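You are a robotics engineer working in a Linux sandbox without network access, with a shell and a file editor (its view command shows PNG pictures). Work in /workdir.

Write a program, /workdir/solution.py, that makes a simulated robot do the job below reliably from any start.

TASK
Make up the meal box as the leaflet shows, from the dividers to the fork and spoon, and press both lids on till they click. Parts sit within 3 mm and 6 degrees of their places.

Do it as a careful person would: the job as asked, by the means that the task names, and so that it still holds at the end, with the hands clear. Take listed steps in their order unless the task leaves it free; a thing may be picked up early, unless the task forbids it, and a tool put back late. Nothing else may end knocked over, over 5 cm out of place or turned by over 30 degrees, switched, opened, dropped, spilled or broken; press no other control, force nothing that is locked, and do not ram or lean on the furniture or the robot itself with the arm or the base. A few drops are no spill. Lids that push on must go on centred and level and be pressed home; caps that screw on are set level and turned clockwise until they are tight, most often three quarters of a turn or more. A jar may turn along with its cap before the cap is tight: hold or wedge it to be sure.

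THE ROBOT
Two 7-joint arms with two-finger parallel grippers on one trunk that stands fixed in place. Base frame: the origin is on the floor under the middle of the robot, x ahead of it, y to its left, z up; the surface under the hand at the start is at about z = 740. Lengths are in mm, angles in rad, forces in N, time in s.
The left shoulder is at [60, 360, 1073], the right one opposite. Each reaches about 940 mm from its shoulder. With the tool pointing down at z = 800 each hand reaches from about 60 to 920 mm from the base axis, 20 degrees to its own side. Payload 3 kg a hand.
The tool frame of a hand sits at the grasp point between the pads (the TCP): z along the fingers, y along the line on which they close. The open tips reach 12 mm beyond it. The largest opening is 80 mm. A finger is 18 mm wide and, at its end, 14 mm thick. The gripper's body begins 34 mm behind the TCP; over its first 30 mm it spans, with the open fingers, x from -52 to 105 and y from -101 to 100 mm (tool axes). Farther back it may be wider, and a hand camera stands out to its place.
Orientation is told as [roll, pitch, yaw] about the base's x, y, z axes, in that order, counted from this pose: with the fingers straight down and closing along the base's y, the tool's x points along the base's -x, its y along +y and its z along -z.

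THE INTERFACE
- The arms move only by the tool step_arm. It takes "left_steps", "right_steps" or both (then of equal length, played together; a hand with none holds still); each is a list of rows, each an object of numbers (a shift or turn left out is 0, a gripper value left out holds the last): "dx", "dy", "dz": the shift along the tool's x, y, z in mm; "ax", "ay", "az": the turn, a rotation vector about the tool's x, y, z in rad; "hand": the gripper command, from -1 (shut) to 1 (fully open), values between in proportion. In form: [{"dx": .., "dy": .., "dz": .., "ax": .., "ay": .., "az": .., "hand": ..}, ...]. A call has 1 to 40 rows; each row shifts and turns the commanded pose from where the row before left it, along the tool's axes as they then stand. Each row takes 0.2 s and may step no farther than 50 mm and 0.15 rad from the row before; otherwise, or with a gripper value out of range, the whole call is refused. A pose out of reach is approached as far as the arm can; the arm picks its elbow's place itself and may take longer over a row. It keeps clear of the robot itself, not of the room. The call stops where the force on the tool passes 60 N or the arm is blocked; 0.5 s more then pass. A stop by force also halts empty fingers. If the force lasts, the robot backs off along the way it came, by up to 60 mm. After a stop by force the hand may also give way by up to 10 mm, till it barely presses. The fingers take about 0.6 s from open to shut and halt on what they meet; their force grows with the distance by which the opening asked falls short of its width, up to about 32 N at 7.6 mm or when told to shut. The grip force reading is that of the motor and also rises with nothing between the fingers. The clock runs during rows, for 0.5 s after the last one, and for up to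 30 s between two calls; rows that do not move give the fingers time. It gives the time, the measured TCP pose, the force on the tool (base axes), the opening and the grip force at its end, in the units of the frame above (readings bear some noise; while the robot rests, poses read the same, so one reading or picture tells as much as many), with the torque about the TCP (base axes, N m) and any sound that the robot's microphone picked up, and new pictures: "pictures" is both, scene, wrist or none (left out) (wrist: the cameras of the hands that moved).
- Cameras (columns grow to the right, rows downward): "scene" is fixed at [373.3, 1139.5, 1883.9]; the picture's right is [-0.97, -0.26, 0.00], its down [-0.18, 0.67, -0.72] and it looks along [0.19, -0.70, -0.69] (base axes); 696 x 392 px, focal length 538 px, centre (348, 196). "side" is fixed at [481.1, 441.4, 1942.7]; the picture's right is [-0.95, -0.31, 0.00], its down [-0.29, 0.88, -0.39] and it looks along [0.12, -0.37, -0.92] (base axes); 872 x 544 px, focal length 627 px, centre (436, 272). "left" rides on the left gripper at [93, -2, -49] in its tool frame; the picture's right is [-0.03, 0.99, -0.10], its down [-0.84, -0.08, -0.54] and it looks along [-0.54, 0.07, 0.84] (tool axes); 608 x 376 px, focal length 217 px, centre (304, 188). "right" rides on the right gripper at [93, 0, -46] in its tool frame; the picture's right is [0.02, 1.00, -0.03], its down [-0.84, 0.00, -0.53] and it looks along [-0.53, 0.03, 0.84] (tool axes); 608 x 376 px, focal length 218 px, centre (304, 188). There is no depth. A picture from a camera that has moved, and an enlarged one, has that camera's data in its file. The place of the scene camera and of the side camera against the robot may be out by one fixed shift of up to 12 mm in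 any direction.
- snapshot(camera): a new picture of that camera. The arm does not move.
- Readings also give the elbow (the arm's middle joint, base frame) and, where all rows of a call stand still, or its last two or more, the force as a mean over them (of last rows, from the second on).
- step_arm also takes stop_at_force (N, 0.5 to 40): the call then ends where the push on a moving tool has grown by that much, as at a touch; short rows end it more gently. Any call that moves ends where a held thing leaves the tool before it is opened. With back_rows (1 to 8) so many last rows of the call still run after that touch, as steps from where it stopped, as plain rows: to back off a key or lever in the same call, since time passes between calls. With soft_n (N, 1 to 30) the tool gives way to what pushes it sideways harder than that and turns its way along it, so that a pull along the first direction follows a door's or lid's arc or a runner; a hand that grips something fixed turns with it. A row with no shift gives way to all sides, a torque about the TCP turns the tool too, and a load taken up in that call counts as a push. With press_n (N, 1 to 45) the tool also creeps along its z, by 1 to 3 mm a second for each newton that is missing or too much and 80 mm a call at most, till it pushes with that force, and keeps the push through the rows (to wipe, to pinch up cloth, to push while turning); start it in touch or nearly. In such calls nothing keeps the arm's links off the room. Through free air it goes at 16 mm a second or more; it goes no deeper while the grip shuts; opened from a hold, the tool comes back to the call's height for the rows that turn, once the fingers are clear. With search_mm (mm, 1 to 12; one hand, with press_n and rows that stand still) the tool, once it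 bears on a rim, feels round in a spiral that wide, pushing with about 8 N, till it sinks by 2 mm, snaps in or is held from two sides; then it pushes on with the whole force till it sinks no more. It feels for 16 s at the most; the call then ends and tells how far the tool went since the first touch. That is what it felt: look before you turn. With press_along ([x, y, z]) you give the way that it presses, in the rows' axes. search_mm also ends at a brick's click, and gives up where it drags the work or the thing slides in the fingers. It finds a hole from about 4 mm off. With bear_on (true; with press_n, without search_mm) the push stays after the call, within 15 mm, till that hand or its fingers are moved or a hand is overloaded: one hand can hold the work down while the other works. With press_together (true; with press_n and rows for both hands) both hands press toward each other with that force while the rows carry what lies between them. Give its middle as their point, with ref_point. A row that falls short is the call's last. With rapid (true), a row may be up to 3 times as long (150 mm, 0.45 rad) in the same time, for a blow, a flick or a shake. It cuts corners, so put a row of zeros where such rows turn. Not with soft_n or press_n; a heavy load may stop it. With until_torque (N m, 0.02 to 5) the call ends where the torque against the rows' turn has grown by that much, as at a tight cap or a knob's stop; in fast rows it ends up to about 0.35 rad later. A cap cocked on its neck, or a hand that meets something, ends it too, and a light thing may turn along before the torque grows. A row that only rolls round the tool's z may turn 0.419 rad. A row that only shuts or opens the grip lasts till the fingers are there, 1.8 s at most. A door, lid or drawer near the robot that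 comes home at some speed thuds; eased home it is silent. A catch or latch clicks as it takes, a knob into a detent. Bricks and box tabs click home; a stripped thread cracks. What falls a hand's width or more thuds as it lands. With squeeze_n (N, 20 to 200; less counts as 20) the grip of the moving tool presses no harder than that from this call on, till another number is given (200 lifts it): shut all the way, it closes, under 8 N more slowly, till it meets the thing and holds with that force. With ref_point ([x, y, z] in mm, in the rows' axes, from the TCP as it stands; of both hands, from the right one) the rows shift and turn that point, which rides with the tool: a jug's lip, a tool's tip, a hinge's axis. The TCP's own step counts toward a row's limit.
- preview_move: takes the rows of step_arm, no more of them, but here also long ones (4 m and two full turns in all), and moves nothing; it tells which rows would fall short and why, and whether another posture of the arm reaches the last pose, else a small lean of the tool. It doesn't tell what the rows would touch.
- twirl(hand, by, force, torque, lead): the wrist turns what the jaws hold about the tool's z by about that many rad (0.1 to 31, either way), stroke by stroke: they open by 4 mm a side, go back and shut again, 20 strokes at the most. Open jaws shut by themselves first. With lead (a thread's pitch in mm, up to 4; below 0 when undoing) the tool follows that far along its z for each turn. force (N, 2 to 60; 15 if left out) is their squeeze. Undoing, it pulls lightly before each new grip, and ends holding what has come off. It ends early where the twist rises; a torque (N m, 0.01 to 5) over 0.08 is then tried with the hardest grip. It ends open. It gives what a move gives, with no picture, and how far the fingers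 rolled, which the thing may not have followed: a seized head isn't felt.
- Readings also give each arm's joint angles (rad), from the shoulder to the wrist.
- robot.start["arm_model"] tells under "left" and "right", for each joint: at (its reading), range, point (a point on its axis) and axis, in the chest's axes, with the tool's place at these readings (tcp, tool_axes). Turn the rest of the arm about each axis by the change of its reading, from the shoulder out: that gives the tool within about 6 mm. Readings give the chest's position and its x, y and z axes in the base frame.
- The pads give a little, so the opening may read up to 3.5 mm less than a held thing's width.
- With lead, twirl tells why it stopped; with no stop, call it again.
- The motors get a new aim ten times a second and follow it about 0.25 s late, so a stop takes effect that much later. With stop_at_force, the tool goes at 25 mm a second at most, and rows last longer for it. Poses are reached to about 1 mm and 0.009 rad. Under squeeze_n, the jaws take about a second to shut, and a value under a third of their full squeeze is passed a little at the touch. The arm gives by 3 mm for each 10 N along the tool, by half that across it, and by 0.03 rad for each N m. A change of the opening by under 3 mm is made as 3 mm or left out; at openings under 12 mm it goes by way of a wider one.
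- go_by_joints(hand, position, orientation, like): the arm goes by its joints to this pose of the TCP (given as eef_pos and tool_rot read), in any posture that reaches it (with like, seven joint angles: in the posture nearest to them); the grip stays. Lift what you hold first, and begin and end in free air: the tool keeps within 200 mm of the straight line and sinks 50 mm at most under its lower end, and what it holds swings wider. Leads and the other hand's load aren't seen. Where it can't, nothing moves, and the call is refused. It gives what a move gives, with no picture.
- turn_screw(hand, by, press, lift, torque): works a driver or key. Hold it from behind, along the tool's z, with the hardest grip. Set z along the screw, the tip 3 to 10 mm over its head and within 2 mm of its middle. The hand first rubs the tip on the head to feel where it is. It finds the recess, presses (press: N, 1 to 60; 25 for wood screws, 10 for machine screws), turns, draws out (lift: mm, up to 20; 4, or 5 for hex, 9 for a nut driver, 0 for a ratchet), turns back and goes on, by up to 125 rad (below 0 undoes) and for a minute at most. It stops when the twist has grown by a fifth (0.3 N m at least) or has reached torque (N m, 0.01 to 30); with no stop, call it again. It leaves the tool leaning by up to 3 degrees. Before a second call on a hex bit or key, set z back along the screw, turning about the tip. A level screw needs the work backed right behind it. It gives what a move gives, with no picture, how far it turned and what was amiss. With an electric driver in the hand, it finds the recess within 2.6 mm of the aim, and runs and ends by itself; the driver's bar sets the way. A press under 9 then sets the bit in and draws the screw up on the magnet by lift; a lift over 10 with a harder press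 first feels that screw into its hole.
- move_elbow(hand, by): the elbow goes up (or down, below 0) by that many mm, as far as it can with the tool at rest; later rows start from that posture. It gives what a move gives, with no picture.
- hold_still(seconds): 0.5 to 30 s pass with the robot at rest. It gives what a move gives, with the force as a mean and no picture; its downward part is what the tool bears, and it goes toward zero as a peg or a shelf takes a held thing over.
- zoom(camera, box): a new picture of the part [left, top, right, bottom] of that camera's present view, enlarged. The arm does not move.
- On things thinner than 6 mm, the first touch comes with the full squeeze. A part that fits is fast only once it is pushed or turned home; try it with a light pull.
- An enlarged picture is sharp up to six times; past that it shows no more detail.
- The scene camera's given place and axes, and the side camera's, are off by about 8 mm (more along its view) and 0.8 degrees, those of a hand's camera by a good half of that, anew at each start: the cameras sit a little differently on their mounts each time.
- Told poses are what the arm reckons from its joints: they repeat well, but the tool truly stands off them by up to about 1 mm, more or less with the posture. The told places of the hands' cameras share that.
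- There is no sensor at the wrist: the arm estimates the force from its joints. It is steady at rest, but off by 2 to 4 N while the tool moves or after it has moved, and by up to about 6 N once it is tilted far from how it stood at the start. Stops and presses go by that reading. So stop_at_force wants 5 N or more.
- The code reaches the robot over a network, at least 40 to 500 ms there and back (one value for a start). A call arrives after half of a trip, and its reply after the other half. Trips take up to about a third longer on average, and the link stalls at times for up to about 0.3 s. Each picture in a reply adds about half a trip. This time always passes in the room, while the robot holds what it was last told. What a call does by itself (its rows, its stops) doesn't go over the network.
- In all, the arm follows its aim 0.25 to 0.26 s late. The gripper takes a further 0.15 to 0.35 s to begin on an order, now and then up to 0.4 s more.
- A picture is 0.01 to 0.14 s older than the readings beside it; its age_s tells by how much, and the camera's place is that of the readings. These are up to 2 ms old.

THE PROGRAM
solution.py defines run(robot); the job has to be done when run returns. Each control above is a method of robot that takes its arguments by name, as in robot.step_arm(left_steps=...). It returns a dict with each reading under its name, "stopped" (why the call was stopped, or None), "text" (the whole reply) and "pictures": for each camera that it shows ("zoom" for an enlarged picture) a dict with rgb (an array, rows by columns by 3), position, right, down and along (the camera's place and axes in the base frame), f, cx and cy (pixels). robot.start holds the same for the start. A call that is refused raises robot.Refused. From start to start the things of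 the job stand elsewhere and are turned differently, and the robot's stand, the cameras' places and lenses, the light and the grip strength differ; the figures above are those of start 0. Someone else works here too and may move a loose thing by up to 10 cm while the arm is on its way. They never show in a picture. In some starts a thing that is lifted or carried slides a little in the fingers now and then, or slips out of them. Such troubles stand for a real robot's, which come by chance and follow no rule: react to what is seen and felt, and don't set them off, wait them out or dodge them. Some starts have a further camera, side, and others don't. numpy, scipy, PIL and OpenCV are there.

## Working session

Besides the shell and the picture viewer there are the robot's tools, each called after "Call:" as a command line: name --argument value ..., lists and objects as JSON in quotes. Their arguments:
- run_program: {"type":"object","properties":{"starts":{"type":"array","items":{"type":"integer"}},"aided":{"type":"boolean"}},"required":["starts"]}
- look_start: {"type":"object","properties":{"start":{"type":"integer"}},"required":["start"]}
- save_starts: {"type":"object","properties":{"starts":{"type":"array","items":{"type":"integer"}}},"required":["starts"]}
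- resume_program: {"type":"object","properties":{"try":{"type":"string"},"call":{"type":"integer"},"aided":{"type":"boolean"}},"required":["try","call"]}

Start 0 reads:
t: 0.0
left_eef_pos: [458.1, 726.9, 980.0]
left_tool_rot: [0.002, 0.0, -0.004]
left_wrist_force: [0.0, 0.0, 0.0]
left_ft_torque: [0.0, 0.0, 0.0]
left_finger_gap: 80.0
left_grip_force: 0.1
left_joint angles: [-0.702, 0.093, -0.044, 2.204, 0.005, 0.843, -0.75]
left_elbow: [142.9, 434.0, 1380.1]
right_eef_pos: [509.0, -228.6, 1031.5]
right_tool_rot: [0.0, 0.0, 0.0]
right_wrist_force: [0.0, 0.0, 0.0]
right_ft_torque: [0.0, 0.0, 0.0]
right_finger_gap: 80.0
right_grip_force: 0.1
right_joint angles: [0.168, -0.19, 0.115, 2.391, 0.028, 0.939, 0.264]
right_elbow: [78.9, -347.0, 1399.1]
chest position: [-0.0, 0.0, 1072.8]
chest axes: [[1.0, -0.0005, 0.0], [0.0005, 1.0, 0.0], [0.0, 0.0, 1.0]]
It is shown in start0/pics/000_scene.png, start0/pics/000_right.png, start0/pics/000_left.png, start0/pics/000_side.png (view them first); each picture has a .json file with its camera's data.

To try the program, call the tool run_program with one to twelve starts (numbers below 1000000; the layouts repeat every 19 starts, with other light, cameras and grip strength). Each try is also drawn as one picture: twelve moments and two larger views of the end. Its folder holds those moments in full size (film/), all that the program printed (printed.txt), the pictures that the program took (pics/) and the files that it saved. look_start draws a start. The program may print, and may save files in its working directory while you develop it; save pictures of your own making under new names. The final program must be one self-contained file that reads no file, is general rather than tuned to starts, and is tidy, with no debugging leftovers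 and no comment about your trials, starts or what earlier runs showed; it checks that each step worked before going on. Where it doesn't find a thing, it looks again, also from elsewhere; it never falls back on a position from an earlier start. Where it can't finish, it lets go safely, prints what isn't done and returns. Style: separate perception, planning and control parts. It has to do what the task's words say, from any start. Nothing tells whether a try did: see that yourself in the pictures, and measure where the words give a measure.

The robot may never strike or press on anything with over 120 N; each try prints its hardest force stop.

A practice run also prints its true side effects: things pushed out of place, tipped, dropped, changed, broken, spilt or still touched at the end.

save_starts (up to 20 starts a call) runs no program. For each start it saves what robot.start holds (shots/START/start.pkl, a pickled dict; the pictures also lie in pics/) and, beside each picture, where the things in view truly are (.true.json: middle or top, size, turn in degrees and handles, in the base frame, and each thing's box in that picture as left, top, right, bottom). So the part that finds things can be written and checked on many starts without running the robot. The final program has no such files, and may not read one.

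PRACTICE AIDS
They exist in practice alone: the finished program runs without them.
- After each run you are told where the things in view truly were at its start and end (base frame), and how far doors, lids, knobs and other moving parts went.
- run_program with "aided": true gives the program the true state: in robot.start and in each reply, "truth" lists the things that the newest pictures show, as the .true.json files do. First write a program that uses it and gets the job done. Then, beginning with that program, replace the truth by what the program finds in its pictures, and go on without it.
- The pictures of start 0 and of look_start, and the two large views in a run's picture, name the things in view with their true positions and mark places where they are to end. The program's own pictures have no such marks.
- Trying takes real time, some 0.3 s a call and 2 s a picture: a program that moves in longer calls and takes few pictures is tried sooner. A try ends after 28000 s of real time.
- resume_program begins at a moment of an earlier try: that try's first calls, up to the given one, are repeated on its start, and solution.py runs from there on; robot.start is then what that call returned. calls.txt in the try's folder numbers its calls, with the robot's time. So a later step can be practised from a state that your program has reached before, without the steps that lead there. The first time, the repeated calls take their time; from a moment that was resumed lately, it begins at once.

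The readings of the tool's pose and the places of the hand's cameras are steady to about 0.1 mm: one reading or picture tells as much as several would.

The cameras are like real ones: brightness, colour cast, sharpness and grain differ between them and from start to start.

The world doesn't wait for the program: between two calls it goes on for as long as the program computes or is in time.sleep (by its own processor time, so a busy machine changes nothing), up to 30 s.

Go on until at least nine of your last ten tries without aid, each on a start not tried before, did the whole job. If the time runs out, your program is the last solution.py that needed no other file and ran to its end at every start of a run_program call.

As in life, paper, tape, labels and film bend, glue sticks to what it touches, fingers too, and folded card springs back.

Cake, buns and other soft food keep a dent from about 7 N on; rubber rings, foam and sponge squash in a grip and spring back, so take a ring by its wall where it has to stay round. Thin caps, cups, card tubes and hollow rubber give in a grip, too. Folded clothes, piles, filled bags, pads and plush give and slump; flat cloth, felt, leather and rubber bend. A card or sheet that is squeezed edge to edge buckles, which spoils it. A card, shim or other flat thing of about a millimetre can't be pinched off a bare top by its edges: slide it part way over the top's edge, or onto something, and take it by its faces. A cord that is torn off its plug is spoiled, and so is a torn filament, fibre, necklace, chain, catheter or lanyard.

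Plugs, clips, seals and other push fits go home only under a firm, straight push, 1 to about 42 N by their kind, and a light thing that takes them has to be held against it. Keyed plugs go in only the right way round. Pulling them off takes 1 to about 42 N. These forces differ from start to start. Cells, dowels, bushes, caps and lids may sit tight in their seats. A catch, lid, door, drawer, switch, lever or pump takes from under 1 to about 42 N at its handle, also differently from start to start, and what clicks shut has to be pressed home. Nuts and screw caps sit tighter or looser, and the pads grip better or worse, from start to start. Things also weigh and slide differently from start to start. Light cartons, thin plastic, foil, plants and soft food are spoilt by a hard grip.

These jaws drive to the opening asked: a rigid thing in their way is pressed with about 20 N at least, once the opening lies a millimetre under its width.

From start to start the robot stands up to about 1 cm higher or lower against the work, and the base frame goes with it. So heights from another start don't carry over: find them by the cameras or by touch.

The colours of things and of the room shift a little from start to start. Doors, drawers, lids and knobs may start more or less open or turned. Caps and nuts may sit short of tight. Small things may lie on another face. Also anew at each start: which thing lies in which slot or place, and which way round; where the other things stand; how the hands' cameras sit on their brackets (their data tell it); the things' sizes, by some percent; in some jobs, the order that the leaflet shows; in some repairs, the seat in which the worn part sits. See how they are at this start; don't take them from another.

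```bash
cd /workdir; ls -laR . | head -50; cat start0/pics/*.json; nproc; free -g; python3 -c "import cv2,scipy,numpy;print(cv2.__version__,scipy.__version__,numpy.__version__)"
```

```text
.:
total 16
drwxr-xr-x  4 agent agent 4096 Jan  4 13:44 .
drwxr-xr-x 22 root  root  4096 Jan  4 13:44 ..
drwxr-xr-x  2 agent agent 4096 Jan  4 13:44 pics
drwxr-xr-x  3 agent agent 4096 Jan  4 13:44 start0

./pics:
total 8
drwxr-xr-x 2 agent agent 4096 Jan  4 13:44 .
drwxr-xr-x 4 agent agent 4096 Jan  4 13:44 ..

./start0:
total 12
drwxr-xr-x 3 agent agent 4096 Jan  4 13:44 .
drwxr-xr-x 4 agent agent 4096 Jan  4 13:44 ..
drwxr-xr-x 2 agent agent 4096 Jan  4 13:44 pics

./start0/pics:
total 1652
drwxr-xr-x 2 agent agent   4096 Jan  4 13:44 .
drwxr-xr-x 3 agent agent   4096 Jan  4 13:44 ..
-rw-r--r-- 1 agent agent    195 Jan  1  1970 000_left.json
-rw-r--r-- 1 agent agent 293244 Jan  1  1970 000_left.png
-rw-r--r-- 1 agent agent    198 Jan  1  1970 000_right.json
-rw-r--r-- 1 agent agent 324271 Jan  1  1970 000_right.png
-rw-r--r-- 1 agent agent    196 Jan  1  1970 000_scene.json
-rw-r--r-- 1 agent agent 398719 Jan  1  1970 000_scene.png
-rw-r--r-- 1 agent agent    196 Jan  1  1970 000_side.json
-rw-r--r-- 1 agent agent 642721 Jan  1  1970 000_side.png
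{"position": [365.1, 723.9, 1029.2], "right": [0.0346, 0.9942, 0.1023], "down": [0.8398, -0.0844, 0.5365], "along": [0.542, 0.0674, -0.8377], "f": 217.0, "cx": 304.0, "cy": 188.0, "age_s": 0.096}{"position": [415.3, -228.3, 1077.9], "right": [-0.0175, 0.9994, 0.0311], "down": [0.8452, -0.0019, 0.5343], "along": [0.5341, 0.0357, -0.8447], "f": 217.6, "cx": 304.0, "cy": 188.0, "age_s": 0.108}{"position": [373.3, 1139.5, 1883.9], "right": [-0.9659, -0.259, 0.0], "down": [-0.1791, 0.668, -0.7223], "along": [0.1871, -0.6976, -0.6916], "f": 538.5, "cx": 348.0, "cy": 196.0, "age_s": 0.084}{"position": [481.1, 441.4, 1942.7], "right": [-0.9501, -0.312, 0.0], "down": [-0.2874, 0.8754, -0.3887], "along": [0.1212, -0.3693, -0.9214], "f": 627.2, "cx": 436.0, "cy": 272.0, "age_s": 0.086}2
               total        used        free      shared  buff/cache   available
Mem:               3           0           3           0           0           3
Swap:              0           0           0
4.12.0 1.16.1 2.3.5
```

View /workdir/start0/pics/000_scene.png

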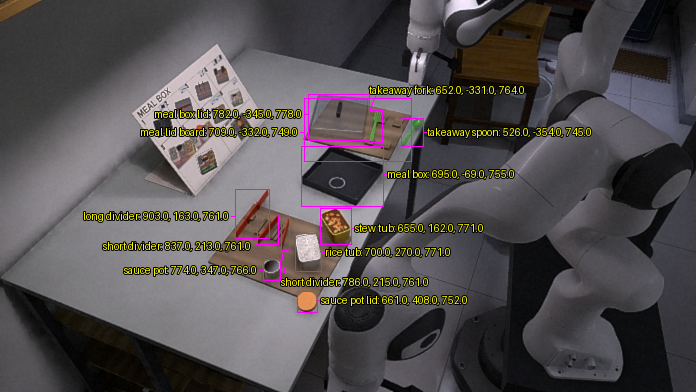

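View /workdir/start0/pics/000_side.png

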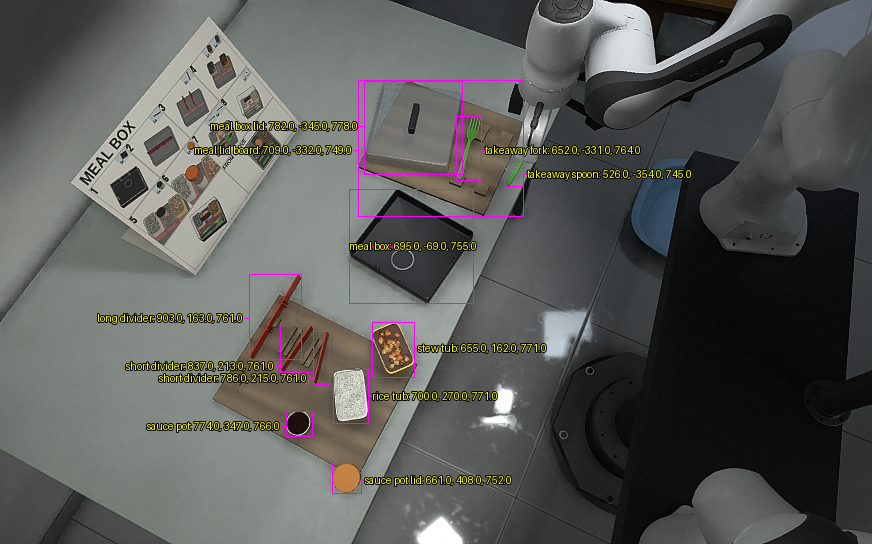

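View /workdir/start0/pics/000_left.png

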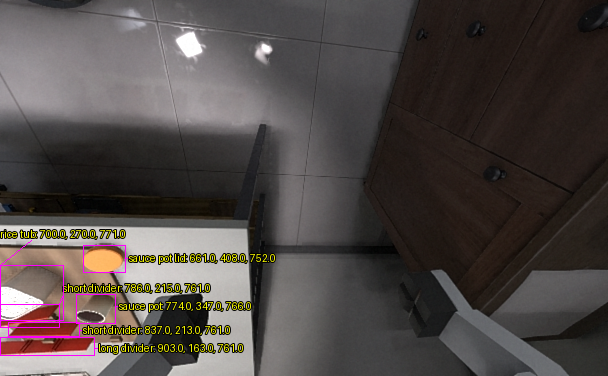

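View /workdir/start0/pics/000_right.png

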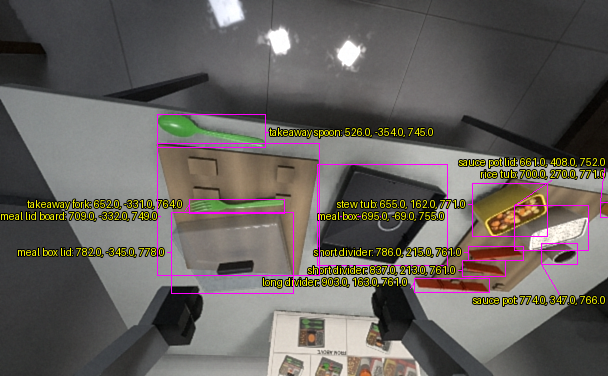

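Call:
save_starts --starts '[0,1,2,3,4,5,6,7,8,9,10,11,12,13,14,15,16,17,18,19]'

```text
shots/0: start.pkl, pics/000_scene.true.json, pics/000_right.true.json, pics/000_left.true.json, pics/000_side.true.json
shots/1: start.pkl, pics/000_scene.true.json, pics/000_right.true.json, pics/000_left.true.json, pics/000_side.true.json
shots/2: start.pkl, pics/000_scene.true.json, pics/000_right.true.json, pics/000_left.true.json, pics/000_side.true.json
shots/3: start.pkl, pics/000_scene.true.json, pics/000_right.true.json, pics/000_left.true.json, pics/000_side.true.json
shots/4: start.pkl, pics/000_scene.true.json, pics/000_right.true.json, pics/000_left.true.json, pics/000_side.true.json
shots/5: start.pkl, pics/000_scene.true.json, pics/000_right.true.json, pics/000_left.true.json, pics/000_side.true.json
shots/6: start.pkl, pics/000_scene.true.json, pics/000_right.true.json, pics/000_left.true.json, pics/000_side.true.json
shots/7: start.pkl, pics/000_scene.true.json, pics/000_right.true.json, pics/000_left.true.json, pics/000_side.true.json
shots/8: start.pkl, pics/000_scene.true.json, pics/000_right.true.json, pics/000_left.true.json, pics/000_side.true.json
shots/9: start.pkl, pics/000_scene.true.json, pics/000_right.true.json, pics/000_left.true.json, pics/000_side.true.json
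shots/10: start.pkl, pics/000_scene.true.json, pics/000_right.true.json, pics/000_left.true.json, pics/000_side.true.json
shots/11: start.pkl, pics/000_scene.true.json, pics/000_right.true.json, pics/000_left.true.json, pics/000_side.true.json
shots/12: start.pkl, pics/000_scene.true.json, pics/000_right.true.json, pics/000_left.true.json, pics/000_side.true.json
shots/13: start.pkl, pics/000_scene.true.json, pics/000_right.true.json, pics/000_left.true.json, pics/000_side.true.json
shots/14: start.pkl, pics/000_scene.true.json, pics/000_right.true.json, pics/000_left.true.json, pics/000_side.true.json
shots/15: start.pkl, pics/000_scene.true.json, pics/000_right.true.json, pics/000_left.true.json, pics/000_side.true.json
shots/16: start.pkl, pics/000_scene.true.json, pics/000_right.true.json, pics/000_left.true.json, pics/000_side.true.json
shots/17: start.pkl, pics/000_scene.true.json, pics/000_right.true.json, pics/000_left.true.json, pics/000_side.true.json
shots/18: start.pkl, pics/000_scene.true.json, pics/000_right.true.json, pics/000_left.true.json, pics/000_side.true.json
shots/19: start.pkl, pics/000_scene.true.json, pics/000_right.true.json, pics/000_left.true.json, pics/000_side.true.json
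```

```bash
cd /workdir; ls shots/0 shots/0/pics; cat shots/0/pics/000_side.true.json; echo; python3 -c "
import pickle
s=pickle.load(open('shots/0/start.pkl','rb'))
for k,v in s.items():
    if k=='pictures':
        for c,p in v.items(): print(c,{a:(b.shape if a=='rgb' else b) for a,b in p.items()})
    else: print(k,':',v)
"
```

```text
shots/0:
pics
start.pkl

shots/0/pics:
000_left.json
000_left.png
000_left.true.json
000_right.json
000_right.png
000_right.true.json
000_scene.json
000_scene.png
000_scene.true.json
000_side.json
000_side.png
000_side.true.json
{"time_s": 0.0, "things": [{"name": "meal box", "centre": [695.0, -69.0, 755.0], "size": [196.0, 180.0, 30.0], "yaw": -15.0, "tilt": 0, "foot_top_z": [740.0, 770.0], "box": [349, 189, 473, 303]}, {"name": "long divider", "centre": [903.0, 163.0, 761.0], "size": [189.0, 11.0, 25.0], "yaw": -97.0, "tilt": 0, "foot_top_z": [749.0, 774.0], "box": [249, 274, 301, 359]}, {"name": "short divider", "centre": [837.0, 213.0, 761.0], "size": [101.0, 3.0, 25.0], "yaw": 77.0, "tilt": 0, "foot_top_z": [749.0, 774.0], "box": [280, 325, 313, 372]}, {"name": "short divider", "centre": [786.0, 215.0, 761.0], "size": [101.0, 3.0, 25.0], "yaw": 98.0, "tilt": 0, "foot_top_z": [749.0, 774.0], "box": [313, 331, 329, 384]}, {"name": "rice tub", "centre": [700.0, 270.0, 771.0], "size": [57.0, 93.0, 44.0], "yaw": -153.0, "tilt": 0, "foot_top_z": [749.0, 793.0], "box": [333, 369, 368, 423]}, {"name": "stew tub", "centre": [655.0, 162.0, 771.0], "size": [57.0, 93.0, 44.0], "yaw": 42.0, "tilt": 0, "foot_top_z": [749.0, 793.0], "box": [372, 322, 414, 377]}, {"name": "sauce pot", "centre": [774.0, 347.0, 766.0], "size": [44.0, 44.0, 34.0], "yaw": 79.0, "tilt": 0, "foot_top_z": [749.0, 783.0], "box": [286, 411, 312, 436]}, {"name": "takeaway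 fork", "centre": [652.0, -331.0, 764.0], "size": [164.0, 25.0, 12.0], "yaw": -87.0, "tilt": 0, "foot_top_z": [758.0, 770.0], "box": [456, 116, 481, 180]}, {"name": "takeaway spoon", "centre": [526.0, -354.0, 745.0], "size": [157.0, 34.0, 12.0], "yaw": -104.0, "tilt": 0, "foot_top_z": [739.0, 752.0], "box": [505, 161, 523, 186]}, {"name": "sauce pot lid", "centre": [661.0, 408.0, 752.0], "size": [51.0, 51.0, 12.0], "yaw": -113.0, "tilt": 14, "foot_top_z": [737.0, 766.0], "box": [332, 463, 361, 493]}, {"name": "meal box lid", "centre": [782.0, -345.0, 778.0], "size": [203.0, 187.0, 58.0], "yaw": 98.0, "tilt": 0, "foot_top_z": [749.0, 807.0], "box": [364, 81, 462, 174]}, {"name": "meal lid board", "centre": [709.0, -332.0, 749.0], "size": [260.0, 305.0, 18.0], "yaw": -96.0, "tilt": 0, "foot_top_z": [740.0, 758.0], "box": [358, 80, 523, 216]}]}
stopped : None
text : t: 0.0
left_eef_pos: [458.1, 726.9, 980.0]
left_tool_rot: [0.002, 0.0, -0.004]
left_wrist_force: [0.0, 0.0, 0.0]
left_ft_torque: [0.0, 0.0, 0.0]
left_finger_gap: 80.0
left_grip_force: 0.1
left_joint angles: [-0.702, 0.093, -0.044, 2.204, 0.005, 0.843, -0.75]
left_elbow: [142.9, 434.0, 1380.1]
right_eef_pos: [509.0, -228.6, 1031.5]
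right_tool_rot: [0.0, 0.0, 0.0]
right_wrist_force: [0.0, 0.0, 0.0]
right_ft_torque: [0.0, 0.0, 0.0]
right_finger_gap: 80.0
right_grip_force: 0.1
right_joint angles: [0.168, -0.19, 0.115, 2.391, 0.028, 0.939, 0.264]
right_elbow: [78.9, -347.0, 1399.1]
chest position: [-0.0, 0.0, 1072.8]
chest axes: [[1.0, -0.0005, 0.0], [0.0005, 1.0, 0.0], [0.0, 0.0, 1.0]]
t : 0.0
left_eef_pos : [458.1, 726.9, 980.0]
left_tool_rot : [0.002, 0.0, -0.004]
left_wrist_force : [0.0, 0.0, 0.0]
left_ft_torque : [0.0, 0.0, 0.0]
left_finger_gap : 80.0
left_grip_force : 0.1
left_joint angles : [-0.702, 0.093, -0.044, 2.204, 0.005, 0.843, -0.75]
left_elbow : [142.9, 434.0, 1380.1]
right_eef_pos : [509.0, -228.6, 1031.5]
right_tool_rot : [0.0, 0.0, 0.0]
right_wrist_force : [0.0, 0.0, 0.0]
right_ft_torque : [0.0, 0.0, 0.0]
right_finger_gap : 80.0
right_grip_force : 0.1
right_joint angles : [0.168, -0.19, 0.115, 2.391, 0.028, 0.939, 0.264]
right_elbow : [78.9, -347.0, 1399.1]
chest position : [-0.0, 0.0, 1072.8]
chest axes : [[1.0, -0.0005, 0.0], [0.0005, 1.0, 0.0], [0.0, 0.0, 1.0]]
scene {'position': array([ 373.3, 1139.5, 1883.9]), 'right': array([-0.9659, -0.259 ,  0.    ]), 'down': array([-0.1791,  0.668 , -0.7223]), 'along': array([ 0.1871, -0.6976, -0.6916]), 'f': 538.5, 'cx': 348.0, 'cy': 196.0, 'age_s': 0.084, 'rgb': (392, 696, 3)}
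right {'position': array([ 415.3, -228.3, 1077.9]), 'right': array([-0.0175,  0.9994,  0.0311]), 'down': array([ 0.8452, -0.0019,  0.5343]), 'along': array([ 0.5341,  0.0357, -0.8447]), 'f': 217.6, 'cx': 304.0, 'cy': 188.0, 'age_s': 0.108, 'rgb': (376, 608, 3)}
left {'position': array([ 365.1,  723.9, 1029.2]), 'right': array([0.0346, 0.9942, 0.1023]), 'down': array([ 0.8398, -0.0844,  0.5365]), 'along': array([ 0.542 ,  0.0674, -0.8377]), 'f': 217.0, 'cx': 304.0, 'cy': 188.0, 'age_s': 0.096, 'rgb': (376, 608, 3)}
side {'position': array([ 481.1,  441.4, 1942.7]), 'right': array([-0.9501, -0.312 ,  0.    ]), 'down': array([-0.2874,  0.8754, -0.3887]), 'along': array([ 0.1212, -0.3693, -0.9214]), 'f': 627.2, 'cx': 436.0, 'cy': 272.0, 'age_s': 0.086, 'rgb': (544, 872, 3)}
arm_model : {'left': {'at': [-0.70092, 0.09198, -0.04451, 2.20505, 0.00436, 0.84352, -0.75049], 'range': [[-2.86234, 2.86234], [-1.72788, 1.72788], [-2.86234, 2.86234], [0.10472, 3.03687], [-2.86234, 2.86234], [-0.57596, 3.12414], [-3.64774, 2.07694]], 'point': [[60.0, 360.0, 0.0], [60.0, 360.0, 0.0], [82.2, 378.7, 314.7], [142.5, 434.5, 307.1], [393.3, 666.9, 113.8], [393.3, 666.9, 113.8], [457.8, 726.9, 6.9]], 'axis': [[0.0, 0.0, -1.0], [-0.645, 0.7642, 0.0], [-0.0702, -0.0592, -0.9958], [-0.6782, 0.7349, 0.0041], [-0.5477, -0.5091, 0.664], [-0.6803, 0.7329, 0.0008], [-0.0002, -0.0013, 1.0]], 'slides': [False, False, False, False, False, False, False], 'tcp': [457.8, 727.0, -93.1], 'tool_axes': [[-1.0, 0.0023, -0.0002], [0.0023, 1.0, 0.0013], [0.0002, 0.0013, -1.0]]}, 'right': {'at': [0.1672, -0.19024, 0.11554, 2.39197, 0.02723, 0.93934, 0.2632], 'range': [[-2.86234, 2.86234], [-1.72788, 1.72788], [-2.86234, 2.86234], [0.10472, 3.03687], [-2.86234, 2.86234], [-0.57596, 3.12414], [-3.64774, 2.07694]], 'point':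 [[60.0, -360.0, 0.0], [60.0, -360.0, 0.0], [1.1, -369.9, 310.3], [78.8, -347.2, 325.8], [424.3, -251.2, 165.5], [424.3, -251.2, 165.5], [509.2, -228.2, 58.5]], 'axis': [[0.0, 0.0, 1.0], [-0.1664, 0.9861, 0.0], [-0.1865, -0.0315, 0.982], [-0.2769, 0.9607, -0.0218], [0.7788, 0.2111, -0.5907], [-0.2614, 0.9652, 0.0002], [-0.0005, 0.0001, -1.0]], 'slides': [False, False, False, False, False, False, False], 'tcp': [509.2, -228.2, -41.5], 'tool_axes': [[-1.0, -0.0014, 0.0005], [-0.0014, 1.0, 0.0001], [-0.0005, 0.0001, -1.0]]}}
```

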